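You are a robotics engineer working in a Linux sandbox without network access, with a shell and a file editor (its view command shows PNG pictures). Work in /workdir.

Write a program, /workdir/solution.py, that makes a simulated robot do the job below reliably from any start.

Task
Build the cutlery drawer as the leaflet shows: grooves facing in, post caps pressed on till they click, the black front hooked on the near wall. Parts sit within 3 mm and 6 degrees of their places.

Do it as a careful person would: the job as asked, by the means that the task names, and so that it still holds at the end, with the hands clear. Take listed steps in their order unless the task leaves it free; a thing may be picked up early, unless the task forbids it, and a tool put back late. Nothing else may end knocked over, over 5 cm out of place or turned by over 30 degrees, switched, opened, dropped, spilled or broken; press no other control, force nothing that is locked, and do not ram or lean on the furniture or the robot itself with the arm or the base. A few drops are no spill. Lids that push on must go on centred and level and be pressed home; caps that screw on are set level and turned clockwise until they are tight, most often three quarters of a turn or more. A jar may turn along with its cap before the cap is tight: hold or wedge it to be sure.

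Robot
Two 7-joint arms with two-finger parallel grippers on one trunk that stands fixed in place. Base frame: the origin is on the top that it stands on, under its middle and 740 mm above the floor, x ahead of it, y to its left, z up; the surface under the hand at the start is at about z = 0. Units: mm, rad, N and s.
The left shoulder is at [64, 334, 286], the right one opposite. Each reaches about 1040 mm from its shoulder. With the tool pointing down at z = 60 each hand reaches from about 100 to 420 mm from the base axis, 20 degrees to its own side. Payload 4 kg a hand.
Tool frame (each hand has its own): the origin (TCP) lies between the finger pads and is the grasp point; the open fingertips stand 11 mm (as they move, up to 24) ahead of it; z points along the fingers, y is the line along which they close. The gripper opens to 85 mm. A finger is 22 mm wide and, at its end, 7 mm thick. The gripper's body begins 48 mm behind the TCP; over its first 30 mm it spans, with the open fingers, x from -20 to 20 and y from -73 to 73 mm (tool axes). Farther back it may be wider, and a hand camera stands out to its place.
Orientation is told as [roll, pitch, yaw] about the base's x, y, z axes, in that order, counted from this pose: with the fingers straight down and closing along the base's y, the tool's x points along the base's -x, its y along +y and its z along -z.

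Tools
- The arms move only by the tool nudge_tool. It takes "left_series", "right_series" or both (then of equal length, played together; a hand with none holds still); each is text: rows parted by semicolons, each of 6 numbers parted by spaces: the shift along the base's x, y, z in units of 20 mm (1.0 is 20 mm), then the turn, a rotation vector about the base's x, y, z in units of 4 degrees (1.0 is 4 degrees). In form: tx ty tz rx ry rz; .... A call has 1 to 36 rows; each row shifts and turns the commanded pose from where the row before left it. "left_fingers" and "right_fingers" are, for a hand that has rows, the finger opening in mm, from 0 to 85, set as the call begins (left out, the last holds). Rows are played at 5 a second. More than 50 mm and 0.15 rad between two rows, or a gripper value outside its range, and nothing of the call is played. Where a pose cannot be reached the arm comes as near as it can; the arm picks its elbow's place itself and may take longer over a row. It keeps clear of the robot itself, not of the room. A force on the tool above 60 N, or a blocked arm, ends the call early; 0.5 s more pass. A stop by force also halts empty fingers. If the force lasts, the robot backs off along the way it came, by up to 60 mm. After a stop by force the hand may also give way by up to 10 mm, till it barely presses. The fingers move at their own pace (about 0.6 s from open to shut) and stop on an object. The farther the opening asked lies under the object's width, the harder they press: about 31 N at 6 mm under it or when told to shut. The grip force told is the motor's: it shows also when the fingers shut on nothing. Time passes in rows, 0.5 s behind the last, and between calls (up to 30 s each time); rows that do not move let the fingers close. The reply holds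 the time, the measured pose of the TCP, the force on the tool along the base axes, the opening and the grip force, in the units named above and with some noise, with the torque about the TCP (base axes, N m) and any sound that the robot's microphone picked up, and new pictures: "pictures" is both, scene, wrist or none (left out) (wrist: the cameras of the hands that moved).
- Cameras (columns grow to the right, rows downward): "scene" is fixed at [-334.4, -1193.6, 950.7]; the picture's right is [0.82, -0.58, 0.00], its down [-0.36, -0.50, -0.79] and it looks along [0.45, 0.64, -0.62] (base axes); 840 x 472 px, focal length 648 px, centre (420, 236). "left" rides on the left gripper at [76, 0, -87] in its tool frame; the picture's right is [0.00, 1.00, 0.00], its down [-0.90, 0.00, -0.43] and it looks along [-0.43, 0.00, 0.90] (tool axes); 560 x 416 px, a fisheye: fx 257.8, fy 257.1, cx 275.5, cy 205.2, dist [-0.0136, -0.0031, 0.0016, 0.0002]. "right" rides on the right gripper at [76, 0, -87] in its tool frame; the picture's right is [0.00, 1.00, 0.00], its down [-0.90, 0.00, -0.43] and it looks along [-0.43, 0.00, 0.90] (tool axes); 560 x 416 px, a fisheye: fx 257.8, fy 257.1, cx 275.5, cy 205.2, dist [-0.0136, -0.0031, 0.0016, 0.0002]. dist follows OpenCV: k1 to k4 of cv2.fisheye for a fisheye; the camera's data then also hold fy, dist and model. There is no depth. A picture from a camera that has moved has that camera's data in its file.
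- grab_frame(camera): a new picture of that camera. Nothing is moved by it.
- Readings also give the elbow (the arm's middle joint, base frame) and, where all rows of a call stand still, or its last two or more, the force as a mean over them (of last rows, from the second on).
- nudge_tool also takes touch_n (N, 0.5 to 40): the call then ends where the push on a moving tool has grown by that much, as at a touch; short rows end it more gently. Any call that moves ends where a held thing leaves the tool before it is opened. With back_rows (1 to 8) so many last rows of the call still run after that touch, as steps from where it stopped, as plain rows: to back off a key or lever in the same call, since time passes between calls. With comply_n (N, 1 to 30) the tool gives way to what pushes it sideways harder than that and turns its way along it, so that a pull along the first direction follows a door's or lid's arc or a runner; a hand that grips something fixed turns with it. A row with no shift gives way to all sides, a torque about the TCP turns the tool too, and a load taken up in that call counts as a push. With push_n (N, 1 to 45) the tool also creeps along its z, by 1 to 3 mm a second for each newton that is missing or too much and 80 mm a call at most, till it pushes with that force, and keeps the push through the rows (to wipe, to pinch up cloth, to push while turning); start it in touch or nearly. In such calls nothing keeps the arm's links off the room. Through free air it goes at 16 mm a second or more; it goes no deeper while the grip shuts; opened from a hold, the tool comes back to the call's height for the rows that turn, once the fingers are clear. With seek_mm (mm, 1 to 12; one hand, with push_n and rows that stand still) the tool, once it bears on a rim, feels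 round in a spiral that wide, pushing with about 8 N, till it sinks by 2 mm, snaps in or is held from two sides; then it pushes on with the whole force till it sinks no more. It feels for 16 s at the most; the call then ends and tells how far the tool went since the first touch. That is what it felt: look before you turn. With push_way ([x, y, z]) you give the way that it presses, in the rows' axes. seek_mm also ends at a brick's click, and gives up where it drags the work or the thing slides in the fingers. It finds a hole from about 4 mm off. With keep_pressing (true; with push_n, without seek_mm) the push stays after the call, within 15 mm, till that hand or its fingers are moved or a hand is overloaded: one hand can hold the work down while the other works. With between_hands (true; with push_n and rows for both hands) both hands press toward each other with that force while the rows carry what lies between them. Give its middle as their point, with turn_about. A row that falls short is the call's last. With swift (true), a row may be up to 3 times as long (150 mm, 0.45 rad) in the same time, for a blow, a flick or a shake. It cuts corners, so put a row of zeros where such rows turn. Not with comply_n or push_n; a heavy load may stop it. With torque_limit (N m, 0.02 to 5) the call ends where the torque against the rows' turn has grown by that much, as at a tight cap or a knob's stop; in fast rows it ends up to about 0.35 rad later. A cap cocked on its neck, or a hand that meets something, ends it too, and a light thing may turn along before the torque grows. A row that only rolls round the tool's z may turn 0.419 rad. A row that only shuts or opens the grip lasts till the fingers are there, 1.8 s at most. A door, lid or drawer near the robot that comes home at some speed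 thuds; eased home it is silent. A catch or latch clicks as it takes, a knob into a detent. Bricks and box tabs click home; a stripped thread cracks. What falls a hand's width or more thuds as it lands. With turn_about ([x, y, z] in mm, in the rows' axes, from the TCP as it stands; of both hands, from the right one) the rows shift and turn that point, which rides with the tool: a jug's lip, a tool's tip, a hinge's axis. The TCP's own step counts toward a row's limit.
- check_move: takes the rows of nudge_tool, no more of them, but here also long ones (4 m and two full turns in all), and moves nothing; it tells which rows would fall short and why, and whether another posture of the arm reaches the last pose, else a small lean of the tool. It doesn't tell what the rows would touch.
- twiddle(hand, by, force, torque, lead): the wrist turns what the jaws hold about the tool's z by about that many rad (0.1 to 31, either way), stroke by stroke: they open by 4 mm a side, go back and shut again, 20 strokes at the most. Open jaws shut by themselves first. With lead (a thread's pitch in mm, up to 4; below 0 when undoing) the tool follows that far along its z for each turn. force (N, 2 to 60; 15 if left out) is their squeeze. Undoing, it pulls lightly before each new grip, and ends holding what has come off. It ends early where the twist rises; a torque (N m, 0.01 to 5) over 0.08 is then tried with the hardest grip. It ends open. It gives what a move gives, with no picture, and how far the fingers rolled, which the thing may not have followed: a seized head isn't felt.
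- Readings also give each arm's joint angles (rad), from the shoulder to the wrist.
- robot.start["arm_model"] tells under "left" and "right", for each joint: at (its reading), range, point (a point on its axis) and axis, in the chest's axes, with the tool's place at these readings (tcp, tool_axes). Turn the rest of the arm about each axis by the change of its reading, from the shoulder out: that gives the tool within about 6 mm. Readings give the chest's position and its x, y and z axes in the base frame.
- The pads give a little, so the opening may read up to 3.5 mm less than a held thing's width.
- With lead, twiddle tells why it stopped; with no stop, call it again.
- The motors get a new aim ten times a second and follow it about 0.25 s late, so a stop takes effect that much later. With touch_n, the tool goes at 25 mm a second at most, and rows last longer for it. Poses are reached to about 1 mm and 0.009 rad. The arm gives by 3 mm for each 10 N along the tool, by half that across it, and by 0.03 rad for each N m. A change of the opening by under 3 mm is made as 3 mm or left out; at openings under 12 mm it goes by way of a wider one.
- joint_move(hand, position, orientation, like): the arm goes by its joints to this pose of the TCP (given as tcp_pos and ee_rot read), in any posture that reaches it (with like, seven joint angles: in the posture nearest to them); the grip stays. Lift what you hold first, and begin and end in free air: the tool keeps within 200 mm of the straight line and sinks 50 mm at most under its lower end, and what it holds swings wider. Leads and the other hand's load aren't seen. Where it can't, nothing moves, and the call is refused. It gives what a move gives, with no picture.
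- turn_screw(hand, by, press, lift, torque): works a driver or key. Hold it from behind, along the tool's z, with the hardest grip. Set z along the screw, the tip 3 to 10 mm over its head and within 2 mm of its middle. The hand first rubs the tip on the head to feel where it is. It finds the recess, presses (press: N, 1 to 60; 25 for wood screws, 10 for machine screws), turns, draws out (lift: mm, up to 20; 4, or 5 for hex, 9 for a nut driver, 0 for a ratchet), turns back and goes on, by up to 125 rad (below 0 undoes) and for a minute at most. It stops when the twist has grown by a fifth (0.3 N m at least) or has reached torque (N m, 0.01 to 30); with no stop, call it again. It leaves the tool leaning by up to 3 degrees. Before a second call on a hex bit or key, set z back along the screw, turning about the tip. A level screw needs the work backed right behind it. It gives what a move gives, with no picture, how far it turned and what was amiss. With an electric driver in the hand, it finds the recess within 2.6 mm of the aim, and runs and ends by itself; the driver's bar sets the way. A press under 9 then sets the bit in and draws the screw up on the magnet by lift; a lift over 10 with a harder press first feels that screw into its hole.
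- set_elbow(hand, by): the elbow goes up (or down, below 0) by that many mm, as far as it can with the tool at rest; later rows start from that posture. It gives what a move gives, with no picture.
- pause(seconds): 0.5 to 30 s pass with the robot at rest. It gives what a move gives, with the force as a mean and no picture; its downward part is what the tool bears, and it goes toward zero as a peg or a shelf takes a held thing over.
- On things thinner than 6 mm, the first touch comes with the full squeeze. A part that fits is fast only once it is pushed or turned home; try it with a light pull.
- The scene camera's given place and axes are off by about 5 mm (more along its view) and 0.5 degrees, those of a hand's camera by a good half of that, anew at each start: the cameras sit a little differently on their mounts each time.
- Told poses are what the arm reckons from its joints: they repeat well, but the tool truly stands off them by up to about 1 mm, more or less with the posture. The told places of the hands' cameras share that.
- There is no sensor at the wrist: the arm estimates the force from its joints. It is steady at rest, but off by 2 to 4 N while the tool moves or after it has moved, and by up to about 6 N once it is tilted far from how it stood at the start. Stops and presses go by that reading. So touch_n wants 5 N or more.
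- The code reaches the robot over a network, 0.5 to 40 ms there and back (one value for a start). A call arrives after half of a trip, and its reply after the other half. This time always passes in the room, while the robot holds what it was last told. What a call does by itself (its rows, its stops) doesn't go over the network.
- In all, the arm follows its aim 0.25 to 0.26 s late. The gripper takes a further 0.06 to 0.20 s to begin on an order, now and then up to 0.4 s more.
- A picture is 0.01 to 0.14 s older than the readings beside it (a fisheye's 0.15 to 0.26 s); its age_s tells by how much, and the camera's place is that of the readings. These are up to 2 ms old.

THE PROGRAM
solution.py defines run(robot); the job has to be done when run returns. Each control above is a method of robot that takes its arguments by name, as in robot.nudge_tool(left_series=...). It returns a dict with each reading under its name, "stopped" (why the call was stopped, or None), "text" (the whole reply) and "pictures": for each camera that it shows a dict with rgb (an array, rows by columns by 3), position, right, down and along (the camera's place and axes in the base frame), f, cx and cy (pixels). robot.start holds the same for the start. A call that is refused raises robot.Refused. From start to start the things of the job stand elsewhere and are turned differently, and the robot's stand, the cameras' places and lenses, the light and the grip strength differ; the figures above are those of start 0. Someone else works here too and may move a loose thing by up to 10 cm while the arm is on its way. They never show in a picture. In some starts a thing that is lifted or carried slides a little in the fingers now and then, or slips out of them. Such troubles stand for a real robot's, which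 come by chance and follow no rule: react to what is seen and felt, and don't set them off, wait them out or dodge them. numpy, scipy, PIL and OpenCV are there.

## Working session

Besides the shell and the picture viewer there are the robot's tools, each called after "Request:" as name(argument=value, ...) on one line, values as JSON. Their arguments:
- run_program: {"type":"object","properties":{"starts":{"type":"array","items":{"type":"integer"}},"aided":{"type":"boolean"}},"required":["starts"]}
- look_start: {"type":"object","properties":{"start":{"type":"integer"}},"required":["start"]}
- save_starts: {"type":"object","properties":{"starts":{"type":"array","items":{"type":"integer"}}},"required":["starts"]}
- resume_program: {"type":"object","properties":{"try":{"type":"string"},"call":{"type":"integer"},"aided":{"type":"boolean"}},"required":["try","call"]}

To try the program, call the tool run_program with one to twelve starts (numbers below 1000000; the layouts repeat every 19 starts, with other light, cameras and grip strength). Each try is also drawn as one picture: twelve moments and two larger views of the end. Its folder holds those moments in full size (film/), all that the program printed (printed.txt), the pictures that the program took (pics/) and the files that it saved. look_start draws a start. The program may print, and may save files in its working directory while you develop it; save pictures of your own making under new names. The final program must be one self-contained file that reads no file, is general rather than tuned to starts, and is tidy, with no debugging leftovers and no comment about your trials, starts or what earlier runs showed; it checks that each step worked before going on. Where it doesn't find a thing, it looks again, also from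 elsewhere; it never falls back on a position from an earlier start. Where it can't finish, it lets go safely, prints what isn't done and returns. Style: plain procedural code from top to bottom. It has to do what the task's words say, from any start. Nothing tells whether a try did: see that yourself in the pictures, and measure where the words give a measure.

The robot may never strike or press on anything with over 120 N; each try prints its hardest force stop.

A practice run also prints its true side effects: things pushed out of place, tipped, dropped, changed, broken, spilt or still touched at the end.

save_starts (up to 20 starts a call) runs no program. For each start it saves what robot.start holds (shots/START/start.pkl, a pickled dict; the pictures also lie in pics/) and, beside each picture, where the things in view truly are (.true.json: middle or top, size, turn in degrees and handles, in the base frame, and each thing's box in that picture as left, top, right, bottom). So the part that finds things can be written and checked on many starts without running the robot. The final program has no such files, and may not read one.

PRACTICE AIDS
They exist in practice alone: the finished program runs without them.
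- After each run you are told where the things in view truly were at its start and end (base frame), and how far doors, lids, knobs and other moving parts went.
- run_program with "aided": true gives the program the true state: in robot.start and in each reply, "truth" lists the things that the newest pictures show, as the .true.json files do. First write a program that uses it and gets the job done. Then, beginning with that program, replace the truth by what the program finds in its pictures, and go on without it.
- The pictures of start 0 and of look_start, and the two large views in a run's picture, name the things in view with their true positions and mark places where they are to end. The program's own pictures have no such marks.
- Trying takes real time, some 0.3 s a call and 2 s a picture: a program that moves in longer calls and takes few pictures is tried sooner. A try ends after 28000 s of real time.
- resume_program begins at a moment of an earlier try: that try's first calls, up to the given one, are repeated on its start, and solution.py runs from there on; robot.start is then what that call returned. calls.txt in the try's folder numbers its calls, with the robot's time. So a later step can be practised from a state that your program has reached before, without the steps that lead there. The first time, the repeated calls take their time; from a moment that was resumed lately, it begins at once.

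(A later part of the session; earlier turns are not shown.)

```bash
cd /workdir && cat src/50_steps.py
```

```text
# ---------------------------------------------------------------- getting to know the bench

def viewpoint(hand, point, height, yaws):
    """The easiest pose that has the hand's camera over the point, or as near to that as the arm can."""
    points, outward = hand_points(85), unit(point[:2] - cell.shoulder[hand][:2])
    for shift in (0, 30, -30, 60, -60, 100, -100, 150, -150, 200, -200):
        tools = [pose(*(point[:2] + shift * outward), height, rz=yaw) @ pose(-25) @ DOWN for yaw in yaws]
        costs = [easy(hand, tool, points) + 0.1 * abs(wrap(heading(tool) - heading(cell.aim[hand]))) for tool in tools]
        if np.isfinite(min(costs)):
            return tools[int(np.argmin(costs))]
    raise Trouble("the %s hand cannot look there" % hand)


def nearest_hand(point):
    return min(HANDS, key=lambda hand: np.linalg.norm(point[:2] - cell.shoulder[hand][:2]))


def look_over(hand, point, height, yaws=np.arange(8) * np.pi / 4):
    travel(hand, viewpoint(hand, point, height, yaws), fingers=85)
    return look(hand)


def find_drawer():
    """Finds the drawer's bottom from high up and returns the views taken."""
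    views = []
    for x, y in ((365, 250), (365, 480), (520, 200)):
        for hand in HANDS[::-1]:
            cell.parked = dict.fromkeys(HANDS, True)
            views.append(look_over(hand, np.array([x, y * np.sign(cell.shoulder[hand][1])]), 400, [0]))
        cell.parked = dict.fromkeys(HANDS, False)
        score, drawer = max((spot_drawer(view) for view in views[-2:]), key=lambda find: find[0])
        if score > 0.55:
            cell.drawer = drawer
            return views
    raise Trouble("the drawer's bottom was not found")


def calibrate(hand, views):
    """Finds how the hand's camera truly sits, and its white, from views of the drawer's bottom."""
    def arrange(values):
        for view in views:
            view.camera = view.told @ pose(*values[:6])
        return [(view, BOTTOM, cell.drawer @ pose(*values[6:9], rz=values[9]), ()) for view in near]

    near = [view for view in views if np.linalg.norm(view.tool[:2, 3] - cell.drawer[:2, 3]) < 600]
    values, _, found = settle(arrange, np.zeros(10), (3, 3, 4, 0.007, 0.007, 0.007, 8, 8, 1, 0.05), (8, 5, 3, 2, 1.5))
    if found.mean() < 0.5:
        raise Trouble("the %s camera does not make out the drawer's bottom" % hand)
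    cell.mount[hand], cell.drawer = pose(*values[:6]), arrange(values)[0][2]
    plate = apply(cell.drawer, box_points([(-70, 70, -110, 110, FLOOR, FLOOR)], 10))
    cell.white[hand] = np.median([np.median(sample(view.rgb, project(view, plate[visible(view, plate)])), 0)
                                  for view in near if visible(view, plate).sum() > 100], 0)


def bench_spots(hand, shift=(0, 0, 0)):
    """The places round the drawer, on this hand's side, where parts are looked for."""
    spots = [(0, -440, 0), (-110, -290, 0), (-180, -80, 0), (-180, 90, 0), (-90, 325, 0), (50, 325, 0)]
    return [point for point in apply(cell.drawer, np.add(spots, shift)) if nearest_hand(point) == hand]


def survey():
    """Looks over the drawer and round it with both hands, and takes stock of the loose parts."""
    views = find_drawer()
    for hand in HANDS[::-1]:
        spots, middle = bench_spots(hand), cell.drawer[:3, 3]
        views += [look_over(hand, point, 240, [0]) for point in spots if point[1] < middle[1]]
        for yaw, height in ((np.pi / 2, 215), (0, 130), (-np.pi / 2, 215)):
            views.append(look_over(hand, middle, height, [heading(cell.drawer) + yaw]))
        views += [look_over(hand, point, 240, [0]) for point in spots if point[1] >= middle[1]]
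        calibrate(hand, [view for view in views if view.hand == hand])
    cell.leaflets = leaflet_edge(views)
    take_stock(views, cell.drawer @ pose(-100, -40), (620, 1300))


def search_near(centre):
    """Looks round a place from two sides, and takes stock there anew."""
    views = [look_over(nearest_hand(centre), centre + shift, 230) for shift in ((0, 45, 0), (0, -45, 0))]
    cell.loose = [part for part in cell.loose if np.linalg.norm(part.at[:2, 3] - centre[:2]) > 110]
    take_stock(views, pose(*centre[:2]), (560, 560))


def search_bench(attempt):
    """Looks over the whole bench again, from other places at each attempt."""
    shift = apply(pose(rz=2.1 * attempt), (0, 70, 0))
    views = [look_over(hand, point, 290) for hand in HANDS[::-1] for point in bench_spots(hand, shift)]
    cell.loose = []
    take_stock(views, cell.drawer @ pose(-100, -40), (760, 1500))


# ---------------------------------------------------------------- choosing a grip

def handling(depth, spare, offsets, tilt, turns, rims):
    return SimpleNamespace(depth=depth, spare=spare, offsets=offsets, tilt=tilt, turns=turns, rims=rims)


# For each form: how far down the fingertips take it and how much wider they open; where along it they may
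# take it (towards the camera, best first) and at what tilt the camera has its ends or grooves in view;
# in how many turns it fits its seat; and the heights of its foot at which it has something to enter.
HANDLING = {
    LONG_WALL: handling(26, 18, (0, 12, -12), 0, 1, (RIM,)),
    SHORT_WALL: handling(24, 18, (-6, -14, 8), 0, 1, (RIM,)),
    LONG_DIVIDER: handling(24, 20, (0, 12, -12), 0, 2, (RIM,)),
    CROSS_DIVIDER: handling(22, 20, (17, -17), 9, 2, (RIM,)),
    BIN: handling(12, 16, (0, 15, -15), 0, 2, (RIM, 54)),
    CAP: handling(12, 16, (0,), 0, 12, ()),
    FRONT: handling(12, 20, (0, 15, -15, 30, -30), 0, 1, (21,))}
TILTS = (0, 5, -5, 9, -9, 16, -16, 24, -24, 32, -32, 40, -40, 47, -47)


def grips(form):
    """Tool poses in the part's frame, each with a cost and the width that is gripped."""
    way = HANDLING[form]
    places = [(1.2 * np.sqrt(rank), pose(offset), form.size[1]) for rank, offset in enumerate(way.offsets)]
    if form is BIN:  # or by one of its walls
        places += [(4, pose(*side * np.array(wall[:2]), rz=wall[2]), 2.2)
                   for wall in ((38.4, 0, np.pi / 2), (0, 26.4, 0)) for side in (-1, 1)]
    turns = np.arange(0, 360, 15 if form is CAP else 180) * DEG
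    for (cost, place, width), turn, tilt in itertools.product(places, turns, TILTS):
        height = form.size[2] - way.depth + 11 * abs(np.sin(tilt * DEG))
        tips = pose(rz=turn) @ place @ pose(z=height, ry=tilt * DEG)
        yield cost + abs(tilt - way.tilt) / 8, tips @ DOWN @ pose(z=-finger_lead(width)), width


def lookout(part, grip):
    """The pose over a grip from which the camera has the part in view; of a board, the top face alone."""
    form, above = part.form, raised(grip, 65 + part.form.size[0] / 6)
    eye, limit = apply(above, CAMERA)[0], form.size[0] / 2 - 14
    return part.at @ pose((np.clip(eye, -limit, limit) - eye) * (form in BOARDS)) @ above


def bumps(tool, points, things):
    """Whether the points of a hand that comes straight down to this pose meet one of the things."""
    points = apply(tool, points)
    points = points[points[:, 2] < 110]
    return any(inside(form.bulk - (0, 0, 0, 0, 100, 0), apply(np.linalg.inv(at), points), (2.5, 2.5, 1.5)).any()
               for form, at in things if np.linalg.norm(at[:2, 3] - tool[:2, 3]) < 330)


def alike(first, second):
    change = unpose(between(first, second))
    return np.linalg.norm(change[:3]) < 15 and np.linalg.norm(change[3:]) < 0.2


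def workable(plan):
    """Whether the hand has reach and room for a plan, both at the part and at the seat."""
    part = plan.part
    points = hand_points(plan.width + HANDLING[part.form].spare)
    take, put = part.at @ plan.grip, cell.drawer @ plan.seat @ plan.grip
    stops = [raised(tool, up) for tool in (take, put) for up in (0, 25, 85)] + [lookout(part, plan.grip)]
    return (all(np.isfinite(easy(plan.hand, tool, points)) for tool in stops)
            and not bumps(take, points, scenery()) and not bumps(put, points, scenery(part)))


def plan_grip(part, seat):
    """The hand, the grip and the turn of the seat that are easiest both at the part and at the seat, or None."""
    form, way, plans = part.form, HANDLING[part.form], []
    seats = [seat @ pose(rz=2 * np.pi * k / way.turns) for k in range(way.turns)]
    hull = hand_points(form.size[1] + way.spare)[::11]
    for hand, (cost, grip, width) in itertools.product(HANDS, grips(form)):
        take = part.at @ grip
        cost += easy(hand, take, hull) + 0.3 * cell.parked[hand] + 0.1 * abs(wrap(heading(take) - heading(cell.aim[hand])))
        if not np.isfinite(cost):
            continue
        cost -= 1.5 * alike(cell.aim[hand], lookout(part, grip))
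        cost += 3 * sum(np.linalg.norm(tool[:3, 3] - take[:3, 3]) < 10 and abs(tool[:3, 1] @ take[:3, 1]) > 0.92
                        for tool in cell.shunned)
        for turned in seats:
            put = cell.drawer @ turned @ grip
            twist = abs(posture(hand, put)[3] - posture(hand, take)[3])
            plans.append(SimpleNamespace(cost=cost + easy(hand, put, hull) + 0.08 * twist,
                                         part=part, hand=hand, grip=grip, width=width, seat=turned))
    return next((plan for plan in sorted(plans, key=lambda plan: plan.cost) if plan.cost < np.inf and workable(plan)), None)


def next_plan(form):
    """Shares the parts of this form out among their free seats, and returns the plan for the first."""
    plans = [[plan_grip(part, seat) for part in in_stock(form)] for seat in free_seats(form)]
    pairs = linear_sum_assignment(np.array([[plan.cost if plan else 1e3 for plan in row] for row in plans]))
    chosen = [plans[seat][part] for seat, part in zip(*pairs) if plans[seat][part]]
    if not chosen:
        raise Lost("no %s was found that a hand can take to its place" % form.name)
    return chosen[0]


# ---------------------------------------------------------------- picking up and putting back

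def approach(form):
    """Goes to a part of this form and measures it from close by. Returns the plan for it."""
    plan = next_plan(form)
    for _ in range(6):
        part, hand, above = plan.part, plan.hand, lookout(plan.part, plan.grip)
        cell.shunned.append(part.at @ plan.grip)  # till the hand has got there
        travel(hand, above, fingers=max(45, plan.width + HANDLING[form].spare))
        cell.shunned.pop()
        if not find_near(part, look(hand)):
            search_near(part.at[:3, 3])
            plan = next_plan(form)
            continue
        trace("pre", form.name, hand, np.round(unpose(part.at), 2), np.round(unpose(between(DOWN, plan.grip)), 2), plan.width)
        plan = plan_grip(part, plan.seat) or next_plan(form)
        if plan.hand == hand and alike(above, lookout(plan.part, plan.grip)):
            return plan
    raise Lost("the %s is not clearly seen" % form.name)


def pick_up(load):
    """Takes the part as planned and lifts it. The plan becomes the load, and tells how the part is held."""
    hand, way, tool = load.hand, HANDLING[load.part.form], load.part.at @ load.grip
    ready = [raised(tool, 60), raised(tool, way.depth + 4)]
    play(hand, steps(cell.aim[hand], ready[0], 25), load.width + way.spare)
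    stopped = glide(hand, ready[1], 25)
    anchor(hand)
    if stopped or glide(hand, tool, 5, touch_n=7):
        cell.shunned.append(tool)
        raise Trouble("the fingers met something on their way to the %s" % load.part.form.name)
    play(hand, [tool] * 3, max(0, load.width - 8))
    miss = unpose(between(tool, measured(hand))) * (1, 0, 1, 0, 1, 0)  # the jaws centre it sideways
    load.form, load.held = load.part.form, np.linalg.inv(load.grip @ pose(*miss))
    load.drawer, load.origin, cell.load = cell.drawer, measured(hand), load
    cell.loose.remove(load.part)
    carry(load, steps(tool, raised(tool, 20), 7) + steps(raised(tool, 20), raised(tool, 100), 27))


def holds(load):
    return abs(opening(load.hand) - load.width) < min(3.6, 0.6 * load.width)


def carry(load, poses, **options):
    """Moves the hand that has a load, and checks that it still has it."""
    stopped = play(load.hand, poses, **options)
    if not holds(load):
        raise Trouble("the %s is not in the fingers" % load.form.name)
    return stopped


def transport(load, tool):
    travel(load.hand, tool, apply(load.held, box_points(load.form.boxes, 30)))
    if not holds(load):
        raise Trouble("the %s is not in the fingers" % load.form.name)


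def let_go(load):
    hand, tool = load.hand, measured(load.hand)
    play(hand, [tool] * 3, load.width + HANDLING[load.form].spare)
    cell.load = None
    glide(hand, raised(tool, 40), 14)
    anchor(hand)


def put_back(load):
    """Stands the load where it was taken from, which sets it upright again."""
    tool = cell.aim[load.hand]
    carry(load, steps(tool, at_height(tool, max(tool[2, 3], load.origin[2, 3] + 125)), 10))
    transport(load, raised(load.origin, 125))
    carry(load, steps(cell.aim[load.hand], raised(load.origin, 50), 25))
    carry(load, steps(cell.aim[load.hand], raised(load.origin, -14), 4), touch_n=10)
    let_go(load)
    cell.loose.append(load.part)


def tool_for(load, local):
    """The tool's pose that gives the load this pose in the drawer's frame."""
    return load.drawer @ local @ np.linalg.inv(load.held)


def bring(load, local, length=5.0, **options):
    return carry(load, steps(cell.aim[load.hand], tool_for(load, local), length), **options)


def foot(load):
    """The height of the load's foot."""
    return between(load.drawer, measured(load.hand) @ load.held)[2, 3]


# ---------------------------------------------------------------- measuring over the drawer

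def sight_drawer(view, others):
    """The drawer's pose as this view sees it, and where the built boards stand within their play."""
    def placed(values):
        drawer, shifts = cell.drawer @ pose(*values[:6]), values[6:].reshape(-1, 2)
        return [(BOTTOM, drawer)] + [(form, drawer @ seat @ pose(*shift)) for (form, seat), shift in zip(cell.built, shifts)]

    def arrange(values):
        things = placed(values)
        return [(view, form, at, [other for other in things + others if other[1] is not at])
                for form, at in things if form in BOARDS + [BOTTOM]]

    spread = [2, 2, 1.5, 0.002, 0.002, 0.008] + [play * (form in BOARDS) for form, _ in cell.built for play in (0.8, 0.4)]
    values, _, found = settle(arrange, np.zeros(len(spread)), spread, (8, 5, 3, 2, 1.5))
    trace("drawer", np.round(values[:3], 1), np.round(values[3:6] / DEG, 2), len(found), round(found.mean(), 2), np.round(values[6:14], 1))
    if found.mean() < 0.4:
        raise Trouble("the drawer is not clearly seen")
    return placed(values)


def first_step(view, at, edges):
    """How far along a board's x from the points of one of its cross edges its top face first ends."""
    middle, outward = edges[:, 0].mean(0), (edges[0, 2] + edges[0, 3]) * (1, 1, 0)
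    points = middle + np.outer((-0.8, -0.4, 0, 0.4, 0.8), (0, 1, 0))
    scale = np.linalg.norm(np.diff(project(view, apply(at, [points[0], points[0] + outward])), axis=0))
    shifts = np.arange(-120, 121) / 4 / scale
    colours = sample(view.rgb, project(view, apply(at, points[:, None] + shifts[:, None] * outward)))
    contrast = colour_steps(colours.mean(0)[None])[1][0]
    capped = np.minimum(contrast, 2.5)
    peaks = (contrast[12:-1] >= contrast[11:-2]) & (contrast[12:-1] > contrast[13:])
    merit = peaks * (capped[12:-1] - np.maximum.accumulate(capped)[:-13])
    best = 12 + merit.argmax()
    best += contrast[best:best + 14].argmax() if contrast[best:best + 14].max() > 3 * contrast[best] else 0
    return shifts[best] * outward[0]


def upper_edges(form, depth):
    """The edges of the form's faces that look up, down to this depth under its top."""
    edges = form.edges
    return edges[(edges[:, 2:, 2] > 0).any(1) & (edges[:, 0, 2] >= form.size[2] - depth)]


def cross_edges(load):
    """The edges across a held board's top: the one under the camera and the one behind the fingers."""
    edges = upper_edges(load.form, 0)
    edges = edges[edges[:, 1, 1] != 0]
    eye, grip = apply(np.linalg.inv(load.held), [CAMERA, (0, 0, 0)])[:, 0]
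    x, faces_eye = edges[:, 0, 0], (edges[:, 2, 0] + edges[:, 3, 0]) * (eye - edges[:, 0, 0]) > 0
    behind = (grip - x) * np.sign(eye - grip)
    costs = np.abs(x - eye) + 20 * faces_eye, np.where(faces_eye | (behind < 40), np.inf, behind)
    return [edges[x == x[cost.argmin()]] for cost in costs]


def fit_in_hand(load, view, edges, spread, reaches):
    """How far the load lies from where it is reckoned, in the tool's axes, going by these of its edges."""
    form = replace(load.form, edges=edges)
    values, _, found = settle(lambda v: [(view, form, view.tool @ pose(*v) @ load.held, ())], np.zeros(6), spread, reaches)
    trace("held", np.round(values[:3], 2), np.round(values[3:] / DEG, 2), len(found), round(found.mean(), 2))
    return pose(*values)


def sight_load(load, view):
    """Measures where the load sits in the fingers, taking it to be level and at its height."""
    form, edges = load.form, upper_edges(load.form, 13)
    if form in BOARDS:
        sides = (edges[:, 1, 0] != 0) & (np.abs(edges[:, 0, 1]) == form.size[1] / 2)
        load.held = fit_in_hand(load, view, edges[sides], (0, 1, 0, 0, 0, 0.008), (6, 4, 3, 2)) @ load.held
        shift = first_step(view, view.tool @ load.held, cross_edges(load)[0])
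        trace("shift", shift * np.sign(load.held[0, 0]))
        load.held = load.held @ pose(shift)
    else:
        load.held = fit_in_hand(load, view, edges, (2, 1, 0, 0, 0, 0.008), (12, 8, 4, 2)) @ load.held


def sag(load, view):
    """How much lower than reckoned the load's ends lie; of a board, the end behind the fingers."""
    form, at = load.form, view.tool @ load.held
    if form not in BOARDS:
        reaches = (12, 8, 4, 2) if form is BIN else (4, 3, 2)
        slid = fit_in_hand(load, view, upper_edges(form, 0), (1, 0.5, 4, 0.002, 0.06, 0.004), reaches)
        ends = np.outer((-0.5, 0.5), form.size * (1, 0, 0))
        return (apply(at, ends) - apply(view.tool @ slid @ load.held, ends))[:, 2]
    edges = cross_edges(load)[1]
    ray = apply(np.linalg.inv(at), view.camera[:3, 3]) - edges[0, 0]
    shift = first_step(view, at, edges)
    return np.array([shift * ray[2] / (ray[0] - shift)])


# ---------------------------------------------------------------- fitting a part

def line_up(load, things):
    """The load's seat; for a divider, moved so that its ends are over the grooves as the walls now stand."""
    if load.form.colour != "brown":
        return load.seat
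    walls = [(seat, between(load.drawer, at)) for (form, seat), (_, at) in zip(cell.built, things[1:]) if form.cuts]
    ends = []
    for end in apply(load.seat, np.outer((-0.5, 0.5), load.form.size * (1, 0, 0))):
        seat, at = min(walls, key=lambda wall: abs(apply(np.linalg.inv(wall[0]), end)[1]))
        ends.append(apply(at @ np.linalg.inv(seat), end))
    along = ends[1] - ends[0]
    return pose(*np.mean(ends, 0), rz=np.arctan2(along[1], along[0]))


def wiggle(load, start, drop, size):
    """Lets the load feel its way down by so much, swaying along, across and about the vertical."""
    poses = []
    for k in range(1, 31):
        fade, down = size * min(1, (30 - k) / 6), np.interp(k, (0, 24, 30), (0, 0.6 * drop, drop))
        sway = fade * np.array([1.7 * np.sin(1.05 * k), 0.9 * np.sin(1.7 * k), 0.6 * np.sin(0.65 * k)])
        poses.append(tool_for(load, raised(start, -down) @ pose(*sway[:2], rz=sway[2] / max(80, load.form.size[0] / 2))))
    carry(load, poses)


def hover(load):
    """The pose over the seat from which the load is measured; the front keeps clear of the posts."""
    return at_height(load.seat, 95 if load.form in BOARDS else 102) @ pose(0, -3.5 * (load.form is FRONT))


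def enter(load, size):
    """Gets the load's foot past the rims of its seat, and checks that neither end was caught there."""
    form, held = load.form, load.held
    for aside in (0, 16, -16):  # against another background, if it seems to have slid
        if aside:
            bring(load, raised(hover(load), 10) @ pose(0, aside), 12)
        view, load.held = look(load.hand), held
        sight_load(load, view)
        before = sag(load, view)
        trace("sag", np.round(before, 1))
        if np.abs(before).max() < 3 * size:
            break
    else:
        raise Trouble("the %s has slid in the fingers" % form.name)
    things = sight_drawer(view, [(form, view.tool @ load.held)])
    load.drawer = things[0][1]
    if aside:
        bring(load, hover(load), 12)
    for rim in HANDLING[form].rims:
        entry = at_height(line_up(load, things), rim + 1.5)
        if bring(load, raised(entry, 3) @ pose(0, -3.5 * (form is FRONT)), touch_n=12):
            raise Trouble("the %s met something above its place" % form.name)
        anchor(load.hand)
        bring(load, entry)
        wiggle(load, entry, 10.5, size)
        swing = sag(load, look(load.hand)) - before
        trace("entered", rim, foot(load) - rim, "swing", np.round(swing, 1))
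        if foot(load) + 0.85 * np.abs(swing).max() > rim - 4.5:
            raise Trouble("the %s does not go into its place" % form.name)


def push_home(load):
    """Lowers the load till it rests, and feels on where that is above its seat."""
    for size in (0.8, 1.2, 1.5):
        stopped = foot(load) > load.seat[2, 3] + 6 and bring(load, raised(load.seat, 4), touch_n=12)
        if not stopped:
            bring(load, raised(load.seat, -3), 2, touch_n=10)
        trace("seated", foot(load) - load.seat[2, 3])
        if foot(load) < load.seat[2, 3] + 3:
            return
        wiggle(load, at_height(load.seat, foot(load)), 6, size)
    raise Trouble("the %s does not go all the way down" % load.form.name)


def press_on(load):
    """Finds the peg with the cap and presses the cap on till it clicks."""
    view = look(load.hand)
    load.drawer = sight_drawer(view, [(CAP, view.tool @ load.held)])[0][1]
    bring(load, at_height(load.seat, 85), touch_n=10)
    anchor(load.hand)
    bring(load, at_height(load.seat, 80.5), 2, touch_n=7)
    for force in (32, 42):
        play(load.hand, [cell.aim[load.hand]] * 5, push_n=force, seek_mm=5, push_way=[0, 0, -1])
        cell.aim[load.hand] = measured(load.hand)
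        trace("pressed", foot(load) - RIM, np.round(between(load.drawer @ load.seat, measured(load.hand) @ load.held)[:2, 3], 1))
        if "snap" in cell.reading["text"] or "click" in cell.reading["text"]:
            return
    raise Trouble("the post cap did not click")


def seated(hand, form, seat):
    """Looks at a fitted part from the side of it. Returns whether it is in its seat."""
    across = seat[:3, 1] * (-np.sign(seat[:3, 3] @ seat[:3, 1]) or 1.0)
    view = look_over(hand, apply(cell.drawer, seat[:3, 3] + 70 * across), 200, heading(cell.aim[hand]) + np.arange(8) * np.pi / 4)
    things = sight_drawer(view, [(form, cell.drawer @ seat)])
    values, _, found = settle(lambda v: [(view, form, things[0][1] @ seat @ pose(*v), things)],
                              np.zeros(6), (1, 0.7, 3, 0.003, 0.02, 0.005), (6, 4, 3, 2, 1.5))
    trace("built", np.round(values[:3], 1), np.round(values[3:] / DEG, 2), len(found), round(found.mean(), 2))
    return found.mean() > 0.3


def recover():
    """After a step that did not work out: puts back what is held, or looks for what was lost."""
    load = cell.load
    if load and holds(load):
        put_back(load)
    elif load:
        lost_at = (measured(load.hand) @ load.held)[:3, 3]
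        let_go(load)
        trace("LOST", np.round(lost_at))
        search_near(lost_at * (1, 1, 0))
    for hand in HANDS:
        if measured(hand)[2, 3] < 130:
            glide(hand, at_height(measured(hand), 130), 12)
            anchor(hand)


def fit_part(form):
    """Fits one part of this form, trying again where a step fails."""
    for attempt in range(7):
        try:
            recover()
            load = approach(form)
            pick_up(load)
            transport(load, tool_for(load, hover(load)))
            if form is CAP:
                press_on(load)
            else:
                enter(load, 1 + 0.15 * min(attempt, 4))
                push_home(load)
            let_go(load)
            if not seated(load.hand, form, load.seat):
                raise Trouble("the %s is not seen in its place" % form.name)
            cell.built.append((form, load.seat))
            return
        except Trouble as trouble:
            trace("TROUBLE", trouble)
            reason = trouble
            if isinstance(trouble, Lost):
                search_bench(attempt)
    raise reason


def run(robot):
    wake(robot)
    try:
        survey()
        for form in SEATS:
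            while free_seats(form):
                fit_part(form)
    except Trouble as trouble:
        print("Not done:", trouble)
        print("Not built in:", ", ".join(form.name for form in SEATS for _ in free_seats(form)))
    for step in [recover] + [lambda hand=hand: park(hand) for hand in HANDS]:
        try:
            step()
        except Trouble as trouble:
            print("Not done:", trouble)
```

```bash
cd /workdir && cat mk.sh dev/rec.py dev/ds.py dev/ev.py dev/ed.py dev/sm.sh dev/lg.sh; cat dev/fake.py; ls runs; ls runs/015* | head -40
```

```text
#!/bin/bash
cd /workdir; cat src/[1-9]*.py dev/rec.py "$@" > solution.py; python -m pyflakes solution.py 2>/dev/null || python -m py_compile solution.py


# ======== development harness (not part of the final program) ========
import pickle as _pk, time as _tm, os as _os, re as _re, sys as _sys
_make_view = make_view
_N = [0]
def _load():
    l = getattr(cell, 'load', None)
    return l and {**vars(l), 'form': FORMS.index(l.form), 'part': l.part.at}
def _state():
    return dict(mount=dict(cell.mount), drawer=cell.drawer, white=dict(getattr(cell, 'white', {})), aim=dict(cell.aim), parked=dict(cell.parked),
                built=[(FORMS.index(f), l) for f, l in getattr(cell, 'built', [])], loose=[(FORMS.index(p.form), p.at) for p in getattr(cell, 'loose', [])],
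                leaflets=cell.leaflets, shoulder=cell.shoulder, twist_sign=cell.twist_sign, load=_load())
_TN = {'long wall': 'long drawer wall', 'short wall': 'short drawer wall', 'long divider': 'long divider', 'cross divider': 'cross divider', 'bin': 'drawer bin', 'post cap': 'post cap', 'front': 'hook-on drawer front'}
def make_view(hand, picture, tool, width):
    _N[0] += 1
    ok, png = cv2.imencode('.png', np.asarray(picture['rgb']))
    f = _sys._getframe(2)
    truth = cell.reading.get('truth')
    _pk.dump(dict(hand=hand, picture={**{k: v for k, v in picture.items() if k != 'rgb'}, 'png': png}, tool=tool, width=width,
                  mount=cell.mount[hand], drawer=cell.drawer, tag=f.f_code.co_name, t=cell.reading['time_s'], state=_state(), truth=truth), open('v%03d.pkl' % _N[0], 'wb'))
    note_ = ''
    l = getattr(cell, 'load', None)
    if truth and l:
        c = apply(tool @ l.held, (0, 0, l.form.size[2] / 2))
        near = [t for t in truth if t.get('name') == _TN[l.form.name] and 'centre' in t]
        if near:
            t = min(near, key=lambda t: np.linalg.norm(np.array(t['centre']) - c))
            note_ = 'true-est %s tilt %s foot %s' % (np.round((np.array(t['centre']) - c) @ (tool @ l.held)[:3, :3], 1), t.get('tilt'), t.get('foot_top_z'))
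    log('  view', _N[0], f.f_code.co_name, note_)
    v = _make_view(hand, picture, tool, width); v.n = _N[0]
    return v
_LOG = open('log.txt', 'w')
def log(*a): print(*a, file=_LOG); _LOG.flush()
def trace(*a): log('#', *[round(float(x), 2) if isinstance(x, (float, np.floating)) else x for x in a])
np.set_printoptions(suppress=True, linewidth=200)
_play = play
def play(hand, poses, fingers=None, **options):
    want = poses[-1]
    r = _play(hand, poses, fingers, **options)
    m = measured(hand); R = cell.reading
    extra = [l for l in R['text'].split('\n') if l.strip() and not l.startswith(('left', 'right', 'time', 'chest', 'truth'))]
    log('  %5.1f' % R['time_s'], hand[0], len(poses), 'to', np.round(want[:3, 3], 1), 'err', np.round(m[:3, 3] - want[:3, 3], 1), np.round(unpose(m @ np.linalg.inv(want))[3:] / DEG, 1),
        'F', R[hand + '_ft_force'], 'M', R[hand + '_moment'], 'w', R[hand + '_width'], 'E', int(np.linalg.norm(np.array(R[hand + '_elbow']) - posture(hand, m)[0])), options or '', [e.split('; the commanded')[0][:200] for e in extra[:6]] or '')
    return r
_fit_part = fit_part
def fit_part(form):
    log('=====', len(cell.built), form.name, cell.reading['time_s'], 'cpu', round(_tm.process_time()))
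    _pk.dump(_state(), open('s%02d.pkl' % len(cell.built), 'wb'))
    return _fit_part(form)
# offline dataset access
import sys,pickle,glob,os,time
sys.path.insert(0,'/workdir/dev')
for f in sorted(glob.glob('/workdir/src/[1-9]*.py')): exec(compile(open(f).read(),f,'exec'))
from vw import save,up,grid,gam
cell.mount={h:np.eye(4) for h in HANDS}; cell.drawer=None; cell.shunned=[]
def loadv(f,mount=None):
    d=pickle.load(open(f,'rb')); p=dict(d['picture']); p['rgb']=cv2.imdecode(p['png'],cv2.IMREAD_COLOR)
    if mount=='saved': cell.mount[d['hand']]=d['mount']
    v=make_view(d['hand'],p,d['tool'],d['width']); v.tag=d['tag']; v.u8=p['rgb']; v.file=f; v.d=d; v.n=int(f[-7:-4]); return v
def views(run,mount=None): return [loadv(f,mount) for f in sorted(glob.glob(f'/workdir/runs/{run}/v[0-9]*.pkl'))]
def truth(run): return pickle.load(open(f'/workdir/runs/{run}/truth.pkl','rb'))
RUNS=['007_start0','007_start5']+['009_start%d'%k for k in (1,2,4,7,12,15,16,17)]
FORM={'long drawer wall':LONG_WALL,'short drawer wall':SHORT_WALL,'long divider':LONG_DIVIDER,'cross divider':CROSS_DIVIDER,'drawer bin':BIN,'post cap':CAP,'hook-on drawer front':FRONT}
def true_pose(t):
    f=FORM[t['name']]; c=t['centre']; z=t['foot_top_z'][0]; y=t['yaw']*DEG
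    if f is BIN: return pose(c[0],c[1],z,rz=y+np.pi/2)
    if f is FRONT: return pose(c[0],c[1],z,rz=y)@pose(0,2.5)
    if f in (LONG_WALL,SHORT_WALL): return pose(c[0],c[1],z,rz=y+np.pi)
    return pose(c[0],c[1],z,rz=y)
def true_things(run):
    T=truth(run); out=[]
    for t in T['things']:
        if t['name'] in FORM:
            p=true_pose(t)
            if not any(f is FORM[t['name']] and np.linalg.norm(q[:3,3]-p[:3,3])<5 for f,q in out): out.append((FORM[t['name']],p))
    return T['D'],out
def calviews(run):
    M=pickle.load(open('/workdir/dev/mounts.pkl','rb'))
    for h in HANDS: cell.mount[h]=M[run,h]
    return views(run)
def draw(v,things,s=2,crop=None,g=0.7,others=None):
    im=gam(up(v.u8,s),g).copy()
    for f,at in things:
        e=edges_in_view(v,f,at,[o for o in (things if others is None else others) if o[1] is not at])
        for u in project(v,apply(at,e[:,0])): cv2.circle(im,(int(round((u[0]+.5)*s-.5)),int(round((u[1]+.5)*s-.5))),0 if s<3 else 1,(255,0,255),-1)
    if crop: im=im[crop[1]*s:crop[3]*s,crop[0]*s:crop[2]*s]
    return im
def setwhite(V,D):
    cell.white={}
    for h in HANDS:
        v=[v for v in V if v.hand==h and v.tag=='cal'][0]
        P=apply(D,box_points([(-70,70,-110,110,12.2,12.3)],10)); ok=visible(v,P)
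        cell.white[h]=np.median(sample(v.rgb,project(v,P[ok])),0)
WANT=[LONG_WALL]*2+[SHORT_WALL]*2+[LONG_DIVIDER]+[CROSS_DIVIDER]*3+[BIN]*2+[CAP]*4+[FRONT]
np.set_printoptions(suppress=True, linewidth=200)
def trace(*a): print('#',*[round(float(x), 2) if isinstance(x, (float, np.floating)) else x for x in a])
def restore(s):
    for k,v in s.items(): setattr(cell,k,v)
    cell.built=[(FORMS[i],l) for i,l in s['built']]; cell.loose=[Part(FORMS[i],a) for i,a in s['loose']]
    cell.load=s.get('load') and SimpleNamespace(**{**s['load'],'form':FORMS[s['load']['form']]})
def getv(run,n):
    v=loadv(f'/workdir/runs/{run}/v%03d.pkl'%n,'saved'); restore(v.d['state']); return v
def surveyviews(run):
    restore(pickle.load(open(f'/workdir/runs/{run}/s00.pkl','rb')))
    return [v for v in (loadv(f) for f in sorted(glob.glob(f'/workdir/runs/{run}/v[0-9]*.pkl'))[:19]) if v.tag=='look_over' and not v.d['state']['loose']]
def allviews(runs,pred):
    for run in runs:
        for f in sorted(glob.glob(f'/workdir/runs/{run}/v[0-9]*.pkl')):
            d=pickle.load(open(f,'rb'))
            if pred(d): yield run,getv(run,int(f[-7:-4]))
def loadform(d): return (d['state'].get('load') or {}).get('form')
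TN={v:k for k,v in FORM.items()}
def true_of(v,form,at):
    c=apply(at,(0,0,form.size[2]/2)); T=[t for t in v.d['truth'] if t['name']==TN[form]]
    return min(T,key=lambda t:np.linalg.norm(t['centre']-c)) if T else None
R15=['015_start%d'%k for k in (19,20,24,34,21,23,27,25)]
R13=['012_start0','012_start1','013_start0','013_start1','013_start5','013_start15']
def index(runs):
    out=[]
    for run in runs:
        p=f'/workdir/runs/{run}/index.pkl'
        if not os.path.exists(p):
            L=[]
            for f in sorted(glob.glob(f'/workdir/runs/{run}/v[0-9]*.pkl')):
                d=pickle.load(open(f,'rb')); L.append((int(f[-7:-4]),d['tag'],loadform(d),len(d['state']['built']),bool(d.get('truth')),d['tool'][2,3]))
            pickle.dump(L,open(p,'wb'))
        out+=[(run,*r) for r in pickle.load(open(p,'rb'))]
    return out
# offline evaluation of the vision steps on recorded aided runs: ev.py what [runs]
exec(open('/workdir/dev/ds.py').read())
import collections, multiprocessing as mp
def trace(*a): pass
PATCH=os.environ.get('PATCH')
if PATCH: exec(open(PATCH).read())
def recal(run):
    s=pickle.load(open(f'/workdir/runs/{run}/s00.pkl','rb')); restore(s)
    cell.mount={h:np.eye(4) for h in HANDS}; cell.loose=[]; cell.built=[]
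    V=[loadv(f'/workdir/runs/{run}/v%03d.pkl'%n) for _,n,tag,*r in index([run])[:20] if tag=='look_over']
    V=[v for v in V if not v.d['state']['loose']]; D={}
    for h in HANDS[::-1]:
        calibrate(h,[v for v in V if v.hand==h]); D[h]=cell.drawer
    return V,dict(cell.mount),D
def short(f): return ''.join(w[0] for w in f.name.split())
def one(run):
    out=[]; V,M,D=recal(run); white=dict(cell.white)
    def get(n):
        v=getv(run,n); v.camera=v.told@M[v.hand]; cell.mount=M; cell.drawer=D[v.hand]; return v
    if 'stock' in WHAT:
        cell.leaflets=leaflet_edge(V); take_stock(V, cell.drawer @ pose(-100, -40), (620, 1300))
        T={}
        for v in V:
            for t in v.d['truth'] or []: T[t['name'],tuple(t['centre'])]=t
        for p in cell.loose:
            c=apply(p.at,(0,0,p.form.size[2]/2)); C=[t for t in T.values() if t['name']==TN[p.form]]
            if not C: continue
            t=min(C,key=lambda t:np.linalg.norm(t['centre']-c)); e=unpose(between(true_pose(t),p.at))
            yaw=wrap(e[5]) if p.form is FRONT or p.form.cuts else wrap(2*e[5])/2*(p.form is not CAP)
            out.append(('stock '+short(p.form),run,0,[*e[:3],yaw/DEG,p.score]))
        out.append(('stock count',run,0,[15-len(cell.loose)]))
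    last=None
    for _,n,tag,lf,nb,tr,z in index([run]):
        first=last!=n-1; last=n if tag in('enter','press_on') else None
        if not tr: continue
        if tag=='approach' and 'near' in WHAT:
            v=get(n); form=WANT[nb]
            if FORMSEL and short(form) not in FORMSEL or not in_stock(form): continue
            p=min(in_stock(form),key=lambda p:np.linalg.norm(p.at[:2,3]-v.tool[:2,3])); t=true_of(v,form,p.at)
            if not t or t['tilt']>3 or np.linalg.norm(np.array(t['centre'][:2])-p.at[:2,3])>100: continue
            Q=[]; _m=measure
            def m2(part,views): Q.append(_m(part,views)); return Q[-1]
            globals()['measure']=m2; ok=find_near(p,v); globals()['measure']=_m
            t=true_of(v,form,p.at); tp=true_pose(t); e=unpose(between(tp,p.at))
            yaw=wrap(e[5]) if form is FRONT or form.cuts else wrap(2*e[5])/2*(form is not CAP)
            d=(p.at[:3,3]-tp[:3,3])@pose(rz=heading(v.tool))[:3,:3]
            out.append(('near '+short(form),run,n,[*d,yaw/DEG,Q[-1] if Q else 0,99*(not ok)]))
        if tag in('enter','press_on') and first and 'hand' in WHAT:
            v=get(n); l=cell.load
            if FORMSEL and short(l.form) not in FORMSEL: continue
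            t=true_of(v,l.form,v.tool@l.held); Dt=[t for t in v.d['truth'] if t['name']=='drawer bottom']
            if not Dt or not t or t['tilt']>20: continue
            sight_load(l,v); s=sag(l,v) if l.form is not CAP else [0]
            tp=true_pose(t); ep=(v.tool@l.held)[:3,3]-tp[:3,3]
            dr=sight_drawer(v,[(l.form,v.tool@l.held)])[0][1]
            ed=apply(dr,l.seat[:3,3])-apply(pose(*Dt[0]['centre'][:2]),l.seat[:3,3])
            Rm=pose(rz=heading(v.tool))[:3,:3]
            if abs(ep[2])<3 and t['tilt']<2: out.append(('hand '+short(l.form),run,n,[*(ep@Rm)[:2],*((ed-ep)@Rm)[:2],s[0],s[-1]]))
    return out
WHAT=sys.argv[1].split(','); FORMSEL=os.environ.get('F','').split()
if __name__=='__main__':
    runs=sys.argv[2:] or R15+[r for r in R13 if index([r])[0][5]]
    with mp.Pool(2) as P: rows=sum(P.map(one,runs,1),[])
    B=collections.defaultdict(list)
    for r in rows: B[r[0]].append(r)
    np.set_printoptions(precision=2)
    for k in sorted(B):
        E=np.array([r[3] for r in B[k]]); med=np.median(E,0); mad=1.48*np.median(np.abs(E-med),0)
        print('%-10s n=%d med'%(k,len(E)),med,'mad',mad,'min',E.min(0),'max',E.max(0))
        for r,e in zip(B[k],E):
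            if (np.abs(e-med)>np.maximum(float(os.environ.get('TH',2.2)),3*mad)).any(): print('      ',r[1],r[2],e)
def rep(f,old,new,cnt=1):
    p='/workdir/src/'+f if not f.startswith('/') else p0(f); s=open(p).read()
    assert s.count(old)>=1,('not found',f,old[:60])
    assert cnt==0 or s.count(old)==cnt,('ambiguous',f,old[:60],s.count(old))
    open(p,'w').write(s.replace(old,new))
def p0(f): return f
def between_rep(f,a,b,new):
    p='/workdir/src/'+f; s=open(p).read(); i=s.index(a); j=s.index(b,i+1) if b else len(s)
    open(p,'w').write(s[:i]+new+s[j:])
S,V,F,A,T='10_shapes.py','20_vision.py','30_search.py','40_arms.py','50_steps.py'
#!/bin/bash
# compact summary: one line per part
for r in "$@"; do echo "--- $r"; python - "$r" <<'PY'
import sys,re
out=''
for l in open('/workdir/runs/%s/log.txt'%sys.argv[1]):
    l=re.sub(r'\s+',' ',l.strip()).replace('[ ','[').replace(' ]',']')
    if l.startswith('====='): out+='\n'+' '.join(l.split()[1:-2])+':'
    elif l.startswith('# shift'): out+=' sh'+l[8:]
    elif l.startswith('# sag'): out+=' sag'+l[6:]
    elif l.startswith('# entered'): out+=' sw'+l.split('swing ')[1]
    elif l.startswith('# seated'): out+=' z'+l[9:]
    elif l.startswith('# pressed'): out+=' p'+l[10:]
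    elif l.startswith('# built'):
        m=re.findall(r'-?\d+\.?\d*',l); out+=' B(%s %s %s|%s|%s)'%(m[0],m[1],m[2],m[4],m[7])
    elif l.startswith('# TROUBLE') or l.startswith('# LOST') or l.startswith('# !'): out+=' <<'+l[2:].replace('TROUBLE ','')+'>>'
print(out)
PY
done
#!/bin/bash
# usage: lg.sh run [from-regex]
sed -n "/${2:-=====}/,\$p" /workdir/runs/$1/log.txt | cut -c1-${3:-230}
# kinematic stub: checks planning and routes on all layouts
exec(open('/workdir/dev/ds.py').read())
import json
def trace(*a):
    if a[0]=='TROUBLE': OUT.append('!!%s'%a[1])
def layout(k):
    th={}
    for f in glob.glob(f'/workdir/shots/{k}/pics/*.true.json'):
        for t in json.load(open(f))['things']: th[t['name'],tuple(t['centre'])]=t
    for run in RUNS:
        if run.endswith('start%d'%k):
            for t in truth(run)['things']:
                if not any(n==t['name'] and np.linalg.norm(np.subtract(c,t['centre']))<110*(n in('long drawer wall',))*0+5 for n,c in th) and t['name'] in('post cap','drawer bin'): th[t['name'],tuple(t['centre'])]=t
    D=(340,-280) if k in (0,2,3,7,8,15,18) else (340,220) if k==5 else (390,170)
    things=[(FORM[t['name']],true_pose(t)) for t in th.values() if t['name'] in FORM and t['name'] in('post cap','drawer bin')]
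    P=pose(*D)
    things+=[(LONG_WALL,P@pose(x,325,4,rz=np.pi/2)) for x in(-50,5)]+[(LONG_DIVIDER,P@pose(60,325,4,rz=np.pi/2)),(FRONT,P@pose(-131.5,325,4,rz=-np.pi/2))]
    things+=[(SHORT_WALL,P@pose(-80,y,4)) for y in(-200,-244)]+[(CROSS_DIVIDER,P@pose(-80,y,4)) for y in(-288,-332,-376)]
    return P,things
class Fake:
    Refused=RuntimeError
    def __init__(s,k):
        s.start=pickle.load(open(f'/workdir/shots/{k}/start.pkl','rb')); s.r={a:b for a,b in s.start.items() if a!='pictures'}; s.rows=0
    def set_elbow(s,hand,by): s.r[hand+'_elbow']=posture(hand,measured(hand))[0]; return {**s.r,'stopped':None}
    def nudge_tool(s,**o):
        for h in HANDS:
            if h+'_series' not in o: continue
            T=measured(h); j=s.r[h+'_joint angles'][6]*cell.twist_sign[h]; tw=posture(h,T)[3]
            j=tw+2*np.pi*np.round((j-tw)/2/np.pi)
            for row in o[h+'_series'].split(';'):
                v=np.array(row.split(),float); s.rows+=1
                assert np.linalg.norm(v[:3])*20<=50 and np.linalg.norm(v[3:])*4*DEG<=0.15,row
                T[:3,3]+=v[:3]*20; T[:3,:3]=pose(0,0,0,*(v[3:]*4*DEG))[:3,:3]@T[:3,:3]
                t2=posture(h,T)[3]; j+=wrap(t2-tw); tw=t2
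                if abs(j)>3.03: OUT.append('!!twist%.2f'%j)
            s.r[h+'_tcp_pos']=T[:3,3]; s.r[h+'_ee_rot']=Rotation.from_matrix(T[:3,:3]@np.diag([-1,1,-1])).as_euler('xyz')
            s.r[h+'_elbow']=posture(h,T)[0]; s.r[h+'_joint angles']=[0]*6+[j*cell.twist_sign[h]]; s.rows+=2.5
            if h+'_fingers' in o:
                w=o[h+'_fingers']; s.r[h+'_width']=max(w,PLAN[0].width) if PLAN else w
        return {**s.r,'stopped':None,'text':'snap','pictures':{}}
PLAN=[]; OUT=[]
_pick=pick_up
def pick_up(load):
    PLAN[:]=[load]; g=load.grip
    OUT.append('%s%s%d'%(load.hand[0],'p' if load.width<3 else '',round(np.arccos(-g[2,2])/DEG))); _pick(load)
def look(hand): return SimpleNamespace(hand=hand,tool=measured(hand))
def find_near(part,view): return True
def sight_load(load,view): pass
def sag(load,view): return np.zeros(1)
def sight_drawer(view,others): return assembly(cell.drawer)
def seated(hand,form,seat):
    across = seat[:3, 1] * (-np.sign(seat[:3, 3] @ seat[:3, 1]) or 1.0)
    look_over(hand, apply(cell.drawer, seat[:3, 3] + 70 * across), 200, heading(cell.aim[hand]) + np.arange(8) * np.pi / 4); return True
def spot_drawer(view): return 1,WORLD[0]
def calibrate(hand,views): pass
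def leaflet_edge(views): return LEAF
def take_stock(views,origin,extent): cell.loose=[Part(f,a) for f,a in WORLD[1]] if not cell.built else cell.loose
LEAF=([0],[125])
def simulate(k,world=None):
    global WORLD
    WORLD=list(world or layout(k)); OUT.clear(); PLAN.clear()
    things=WORLD[1]
    for f,n,xy in((CAP,4,[(-170,-60),(-170,0),(-170,60),(-170,110)]),(BIN,2,[(50,-300),(50,-400)])):
        for p in xy[sum(g is f for g,_ in things):]: things.append((f,WORLD[0]@pose(*p))); OUT.append('+')
    r=Fake(k); t0=time.time(); run(r); print(k,' '.join(OUT),'| t %d cpu %d'%(r.rows/5,time.time()-t0),flush=True)
if __name__=='__main__':
    for k in map(int,sys.argv[1:]): simulate(k)
002_start1
003_start0
004_start3
005_start3
006_start1
007_start0
007_start5
008_start1
009_start1
009_start12
009_start15
009_start16
009_start17
009_start2
009_start4
009_start7
010_start0
010_start1
010_start16
011_start0
011_start1
011_start16
012_start0
012_start1
013_start0
013_start1
013_start15
013_start5
014_start15
015_start19
015_start20
015_start21
015_start23
015_start24
015_start25
015_start27
015_start34
runs/015_start19:
calls.txt
film
film.png
index.pkl
log.txt
pics
printed.txt
s00.pkl
s01.pkl
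s02.pkl
s03.pkl
s04.pkl
s05.pkl
s06.pkl
s07.pkl
s08.pkl
s09.pkl
s10.pkl
s11.pkl
s12.pkl
s13.pkl
s14.pkl
solution.py
v001.pkl
v002.pkl
v003.pkl
v004.pkl
v005.pkl
v006.pkl
v007.pkl
v008.pkl
v009.pkl
v010.pkl
v011.pkl
v012.pkl
v013.pkl
v014.pkl
v015.pkl
v016.pkl
```

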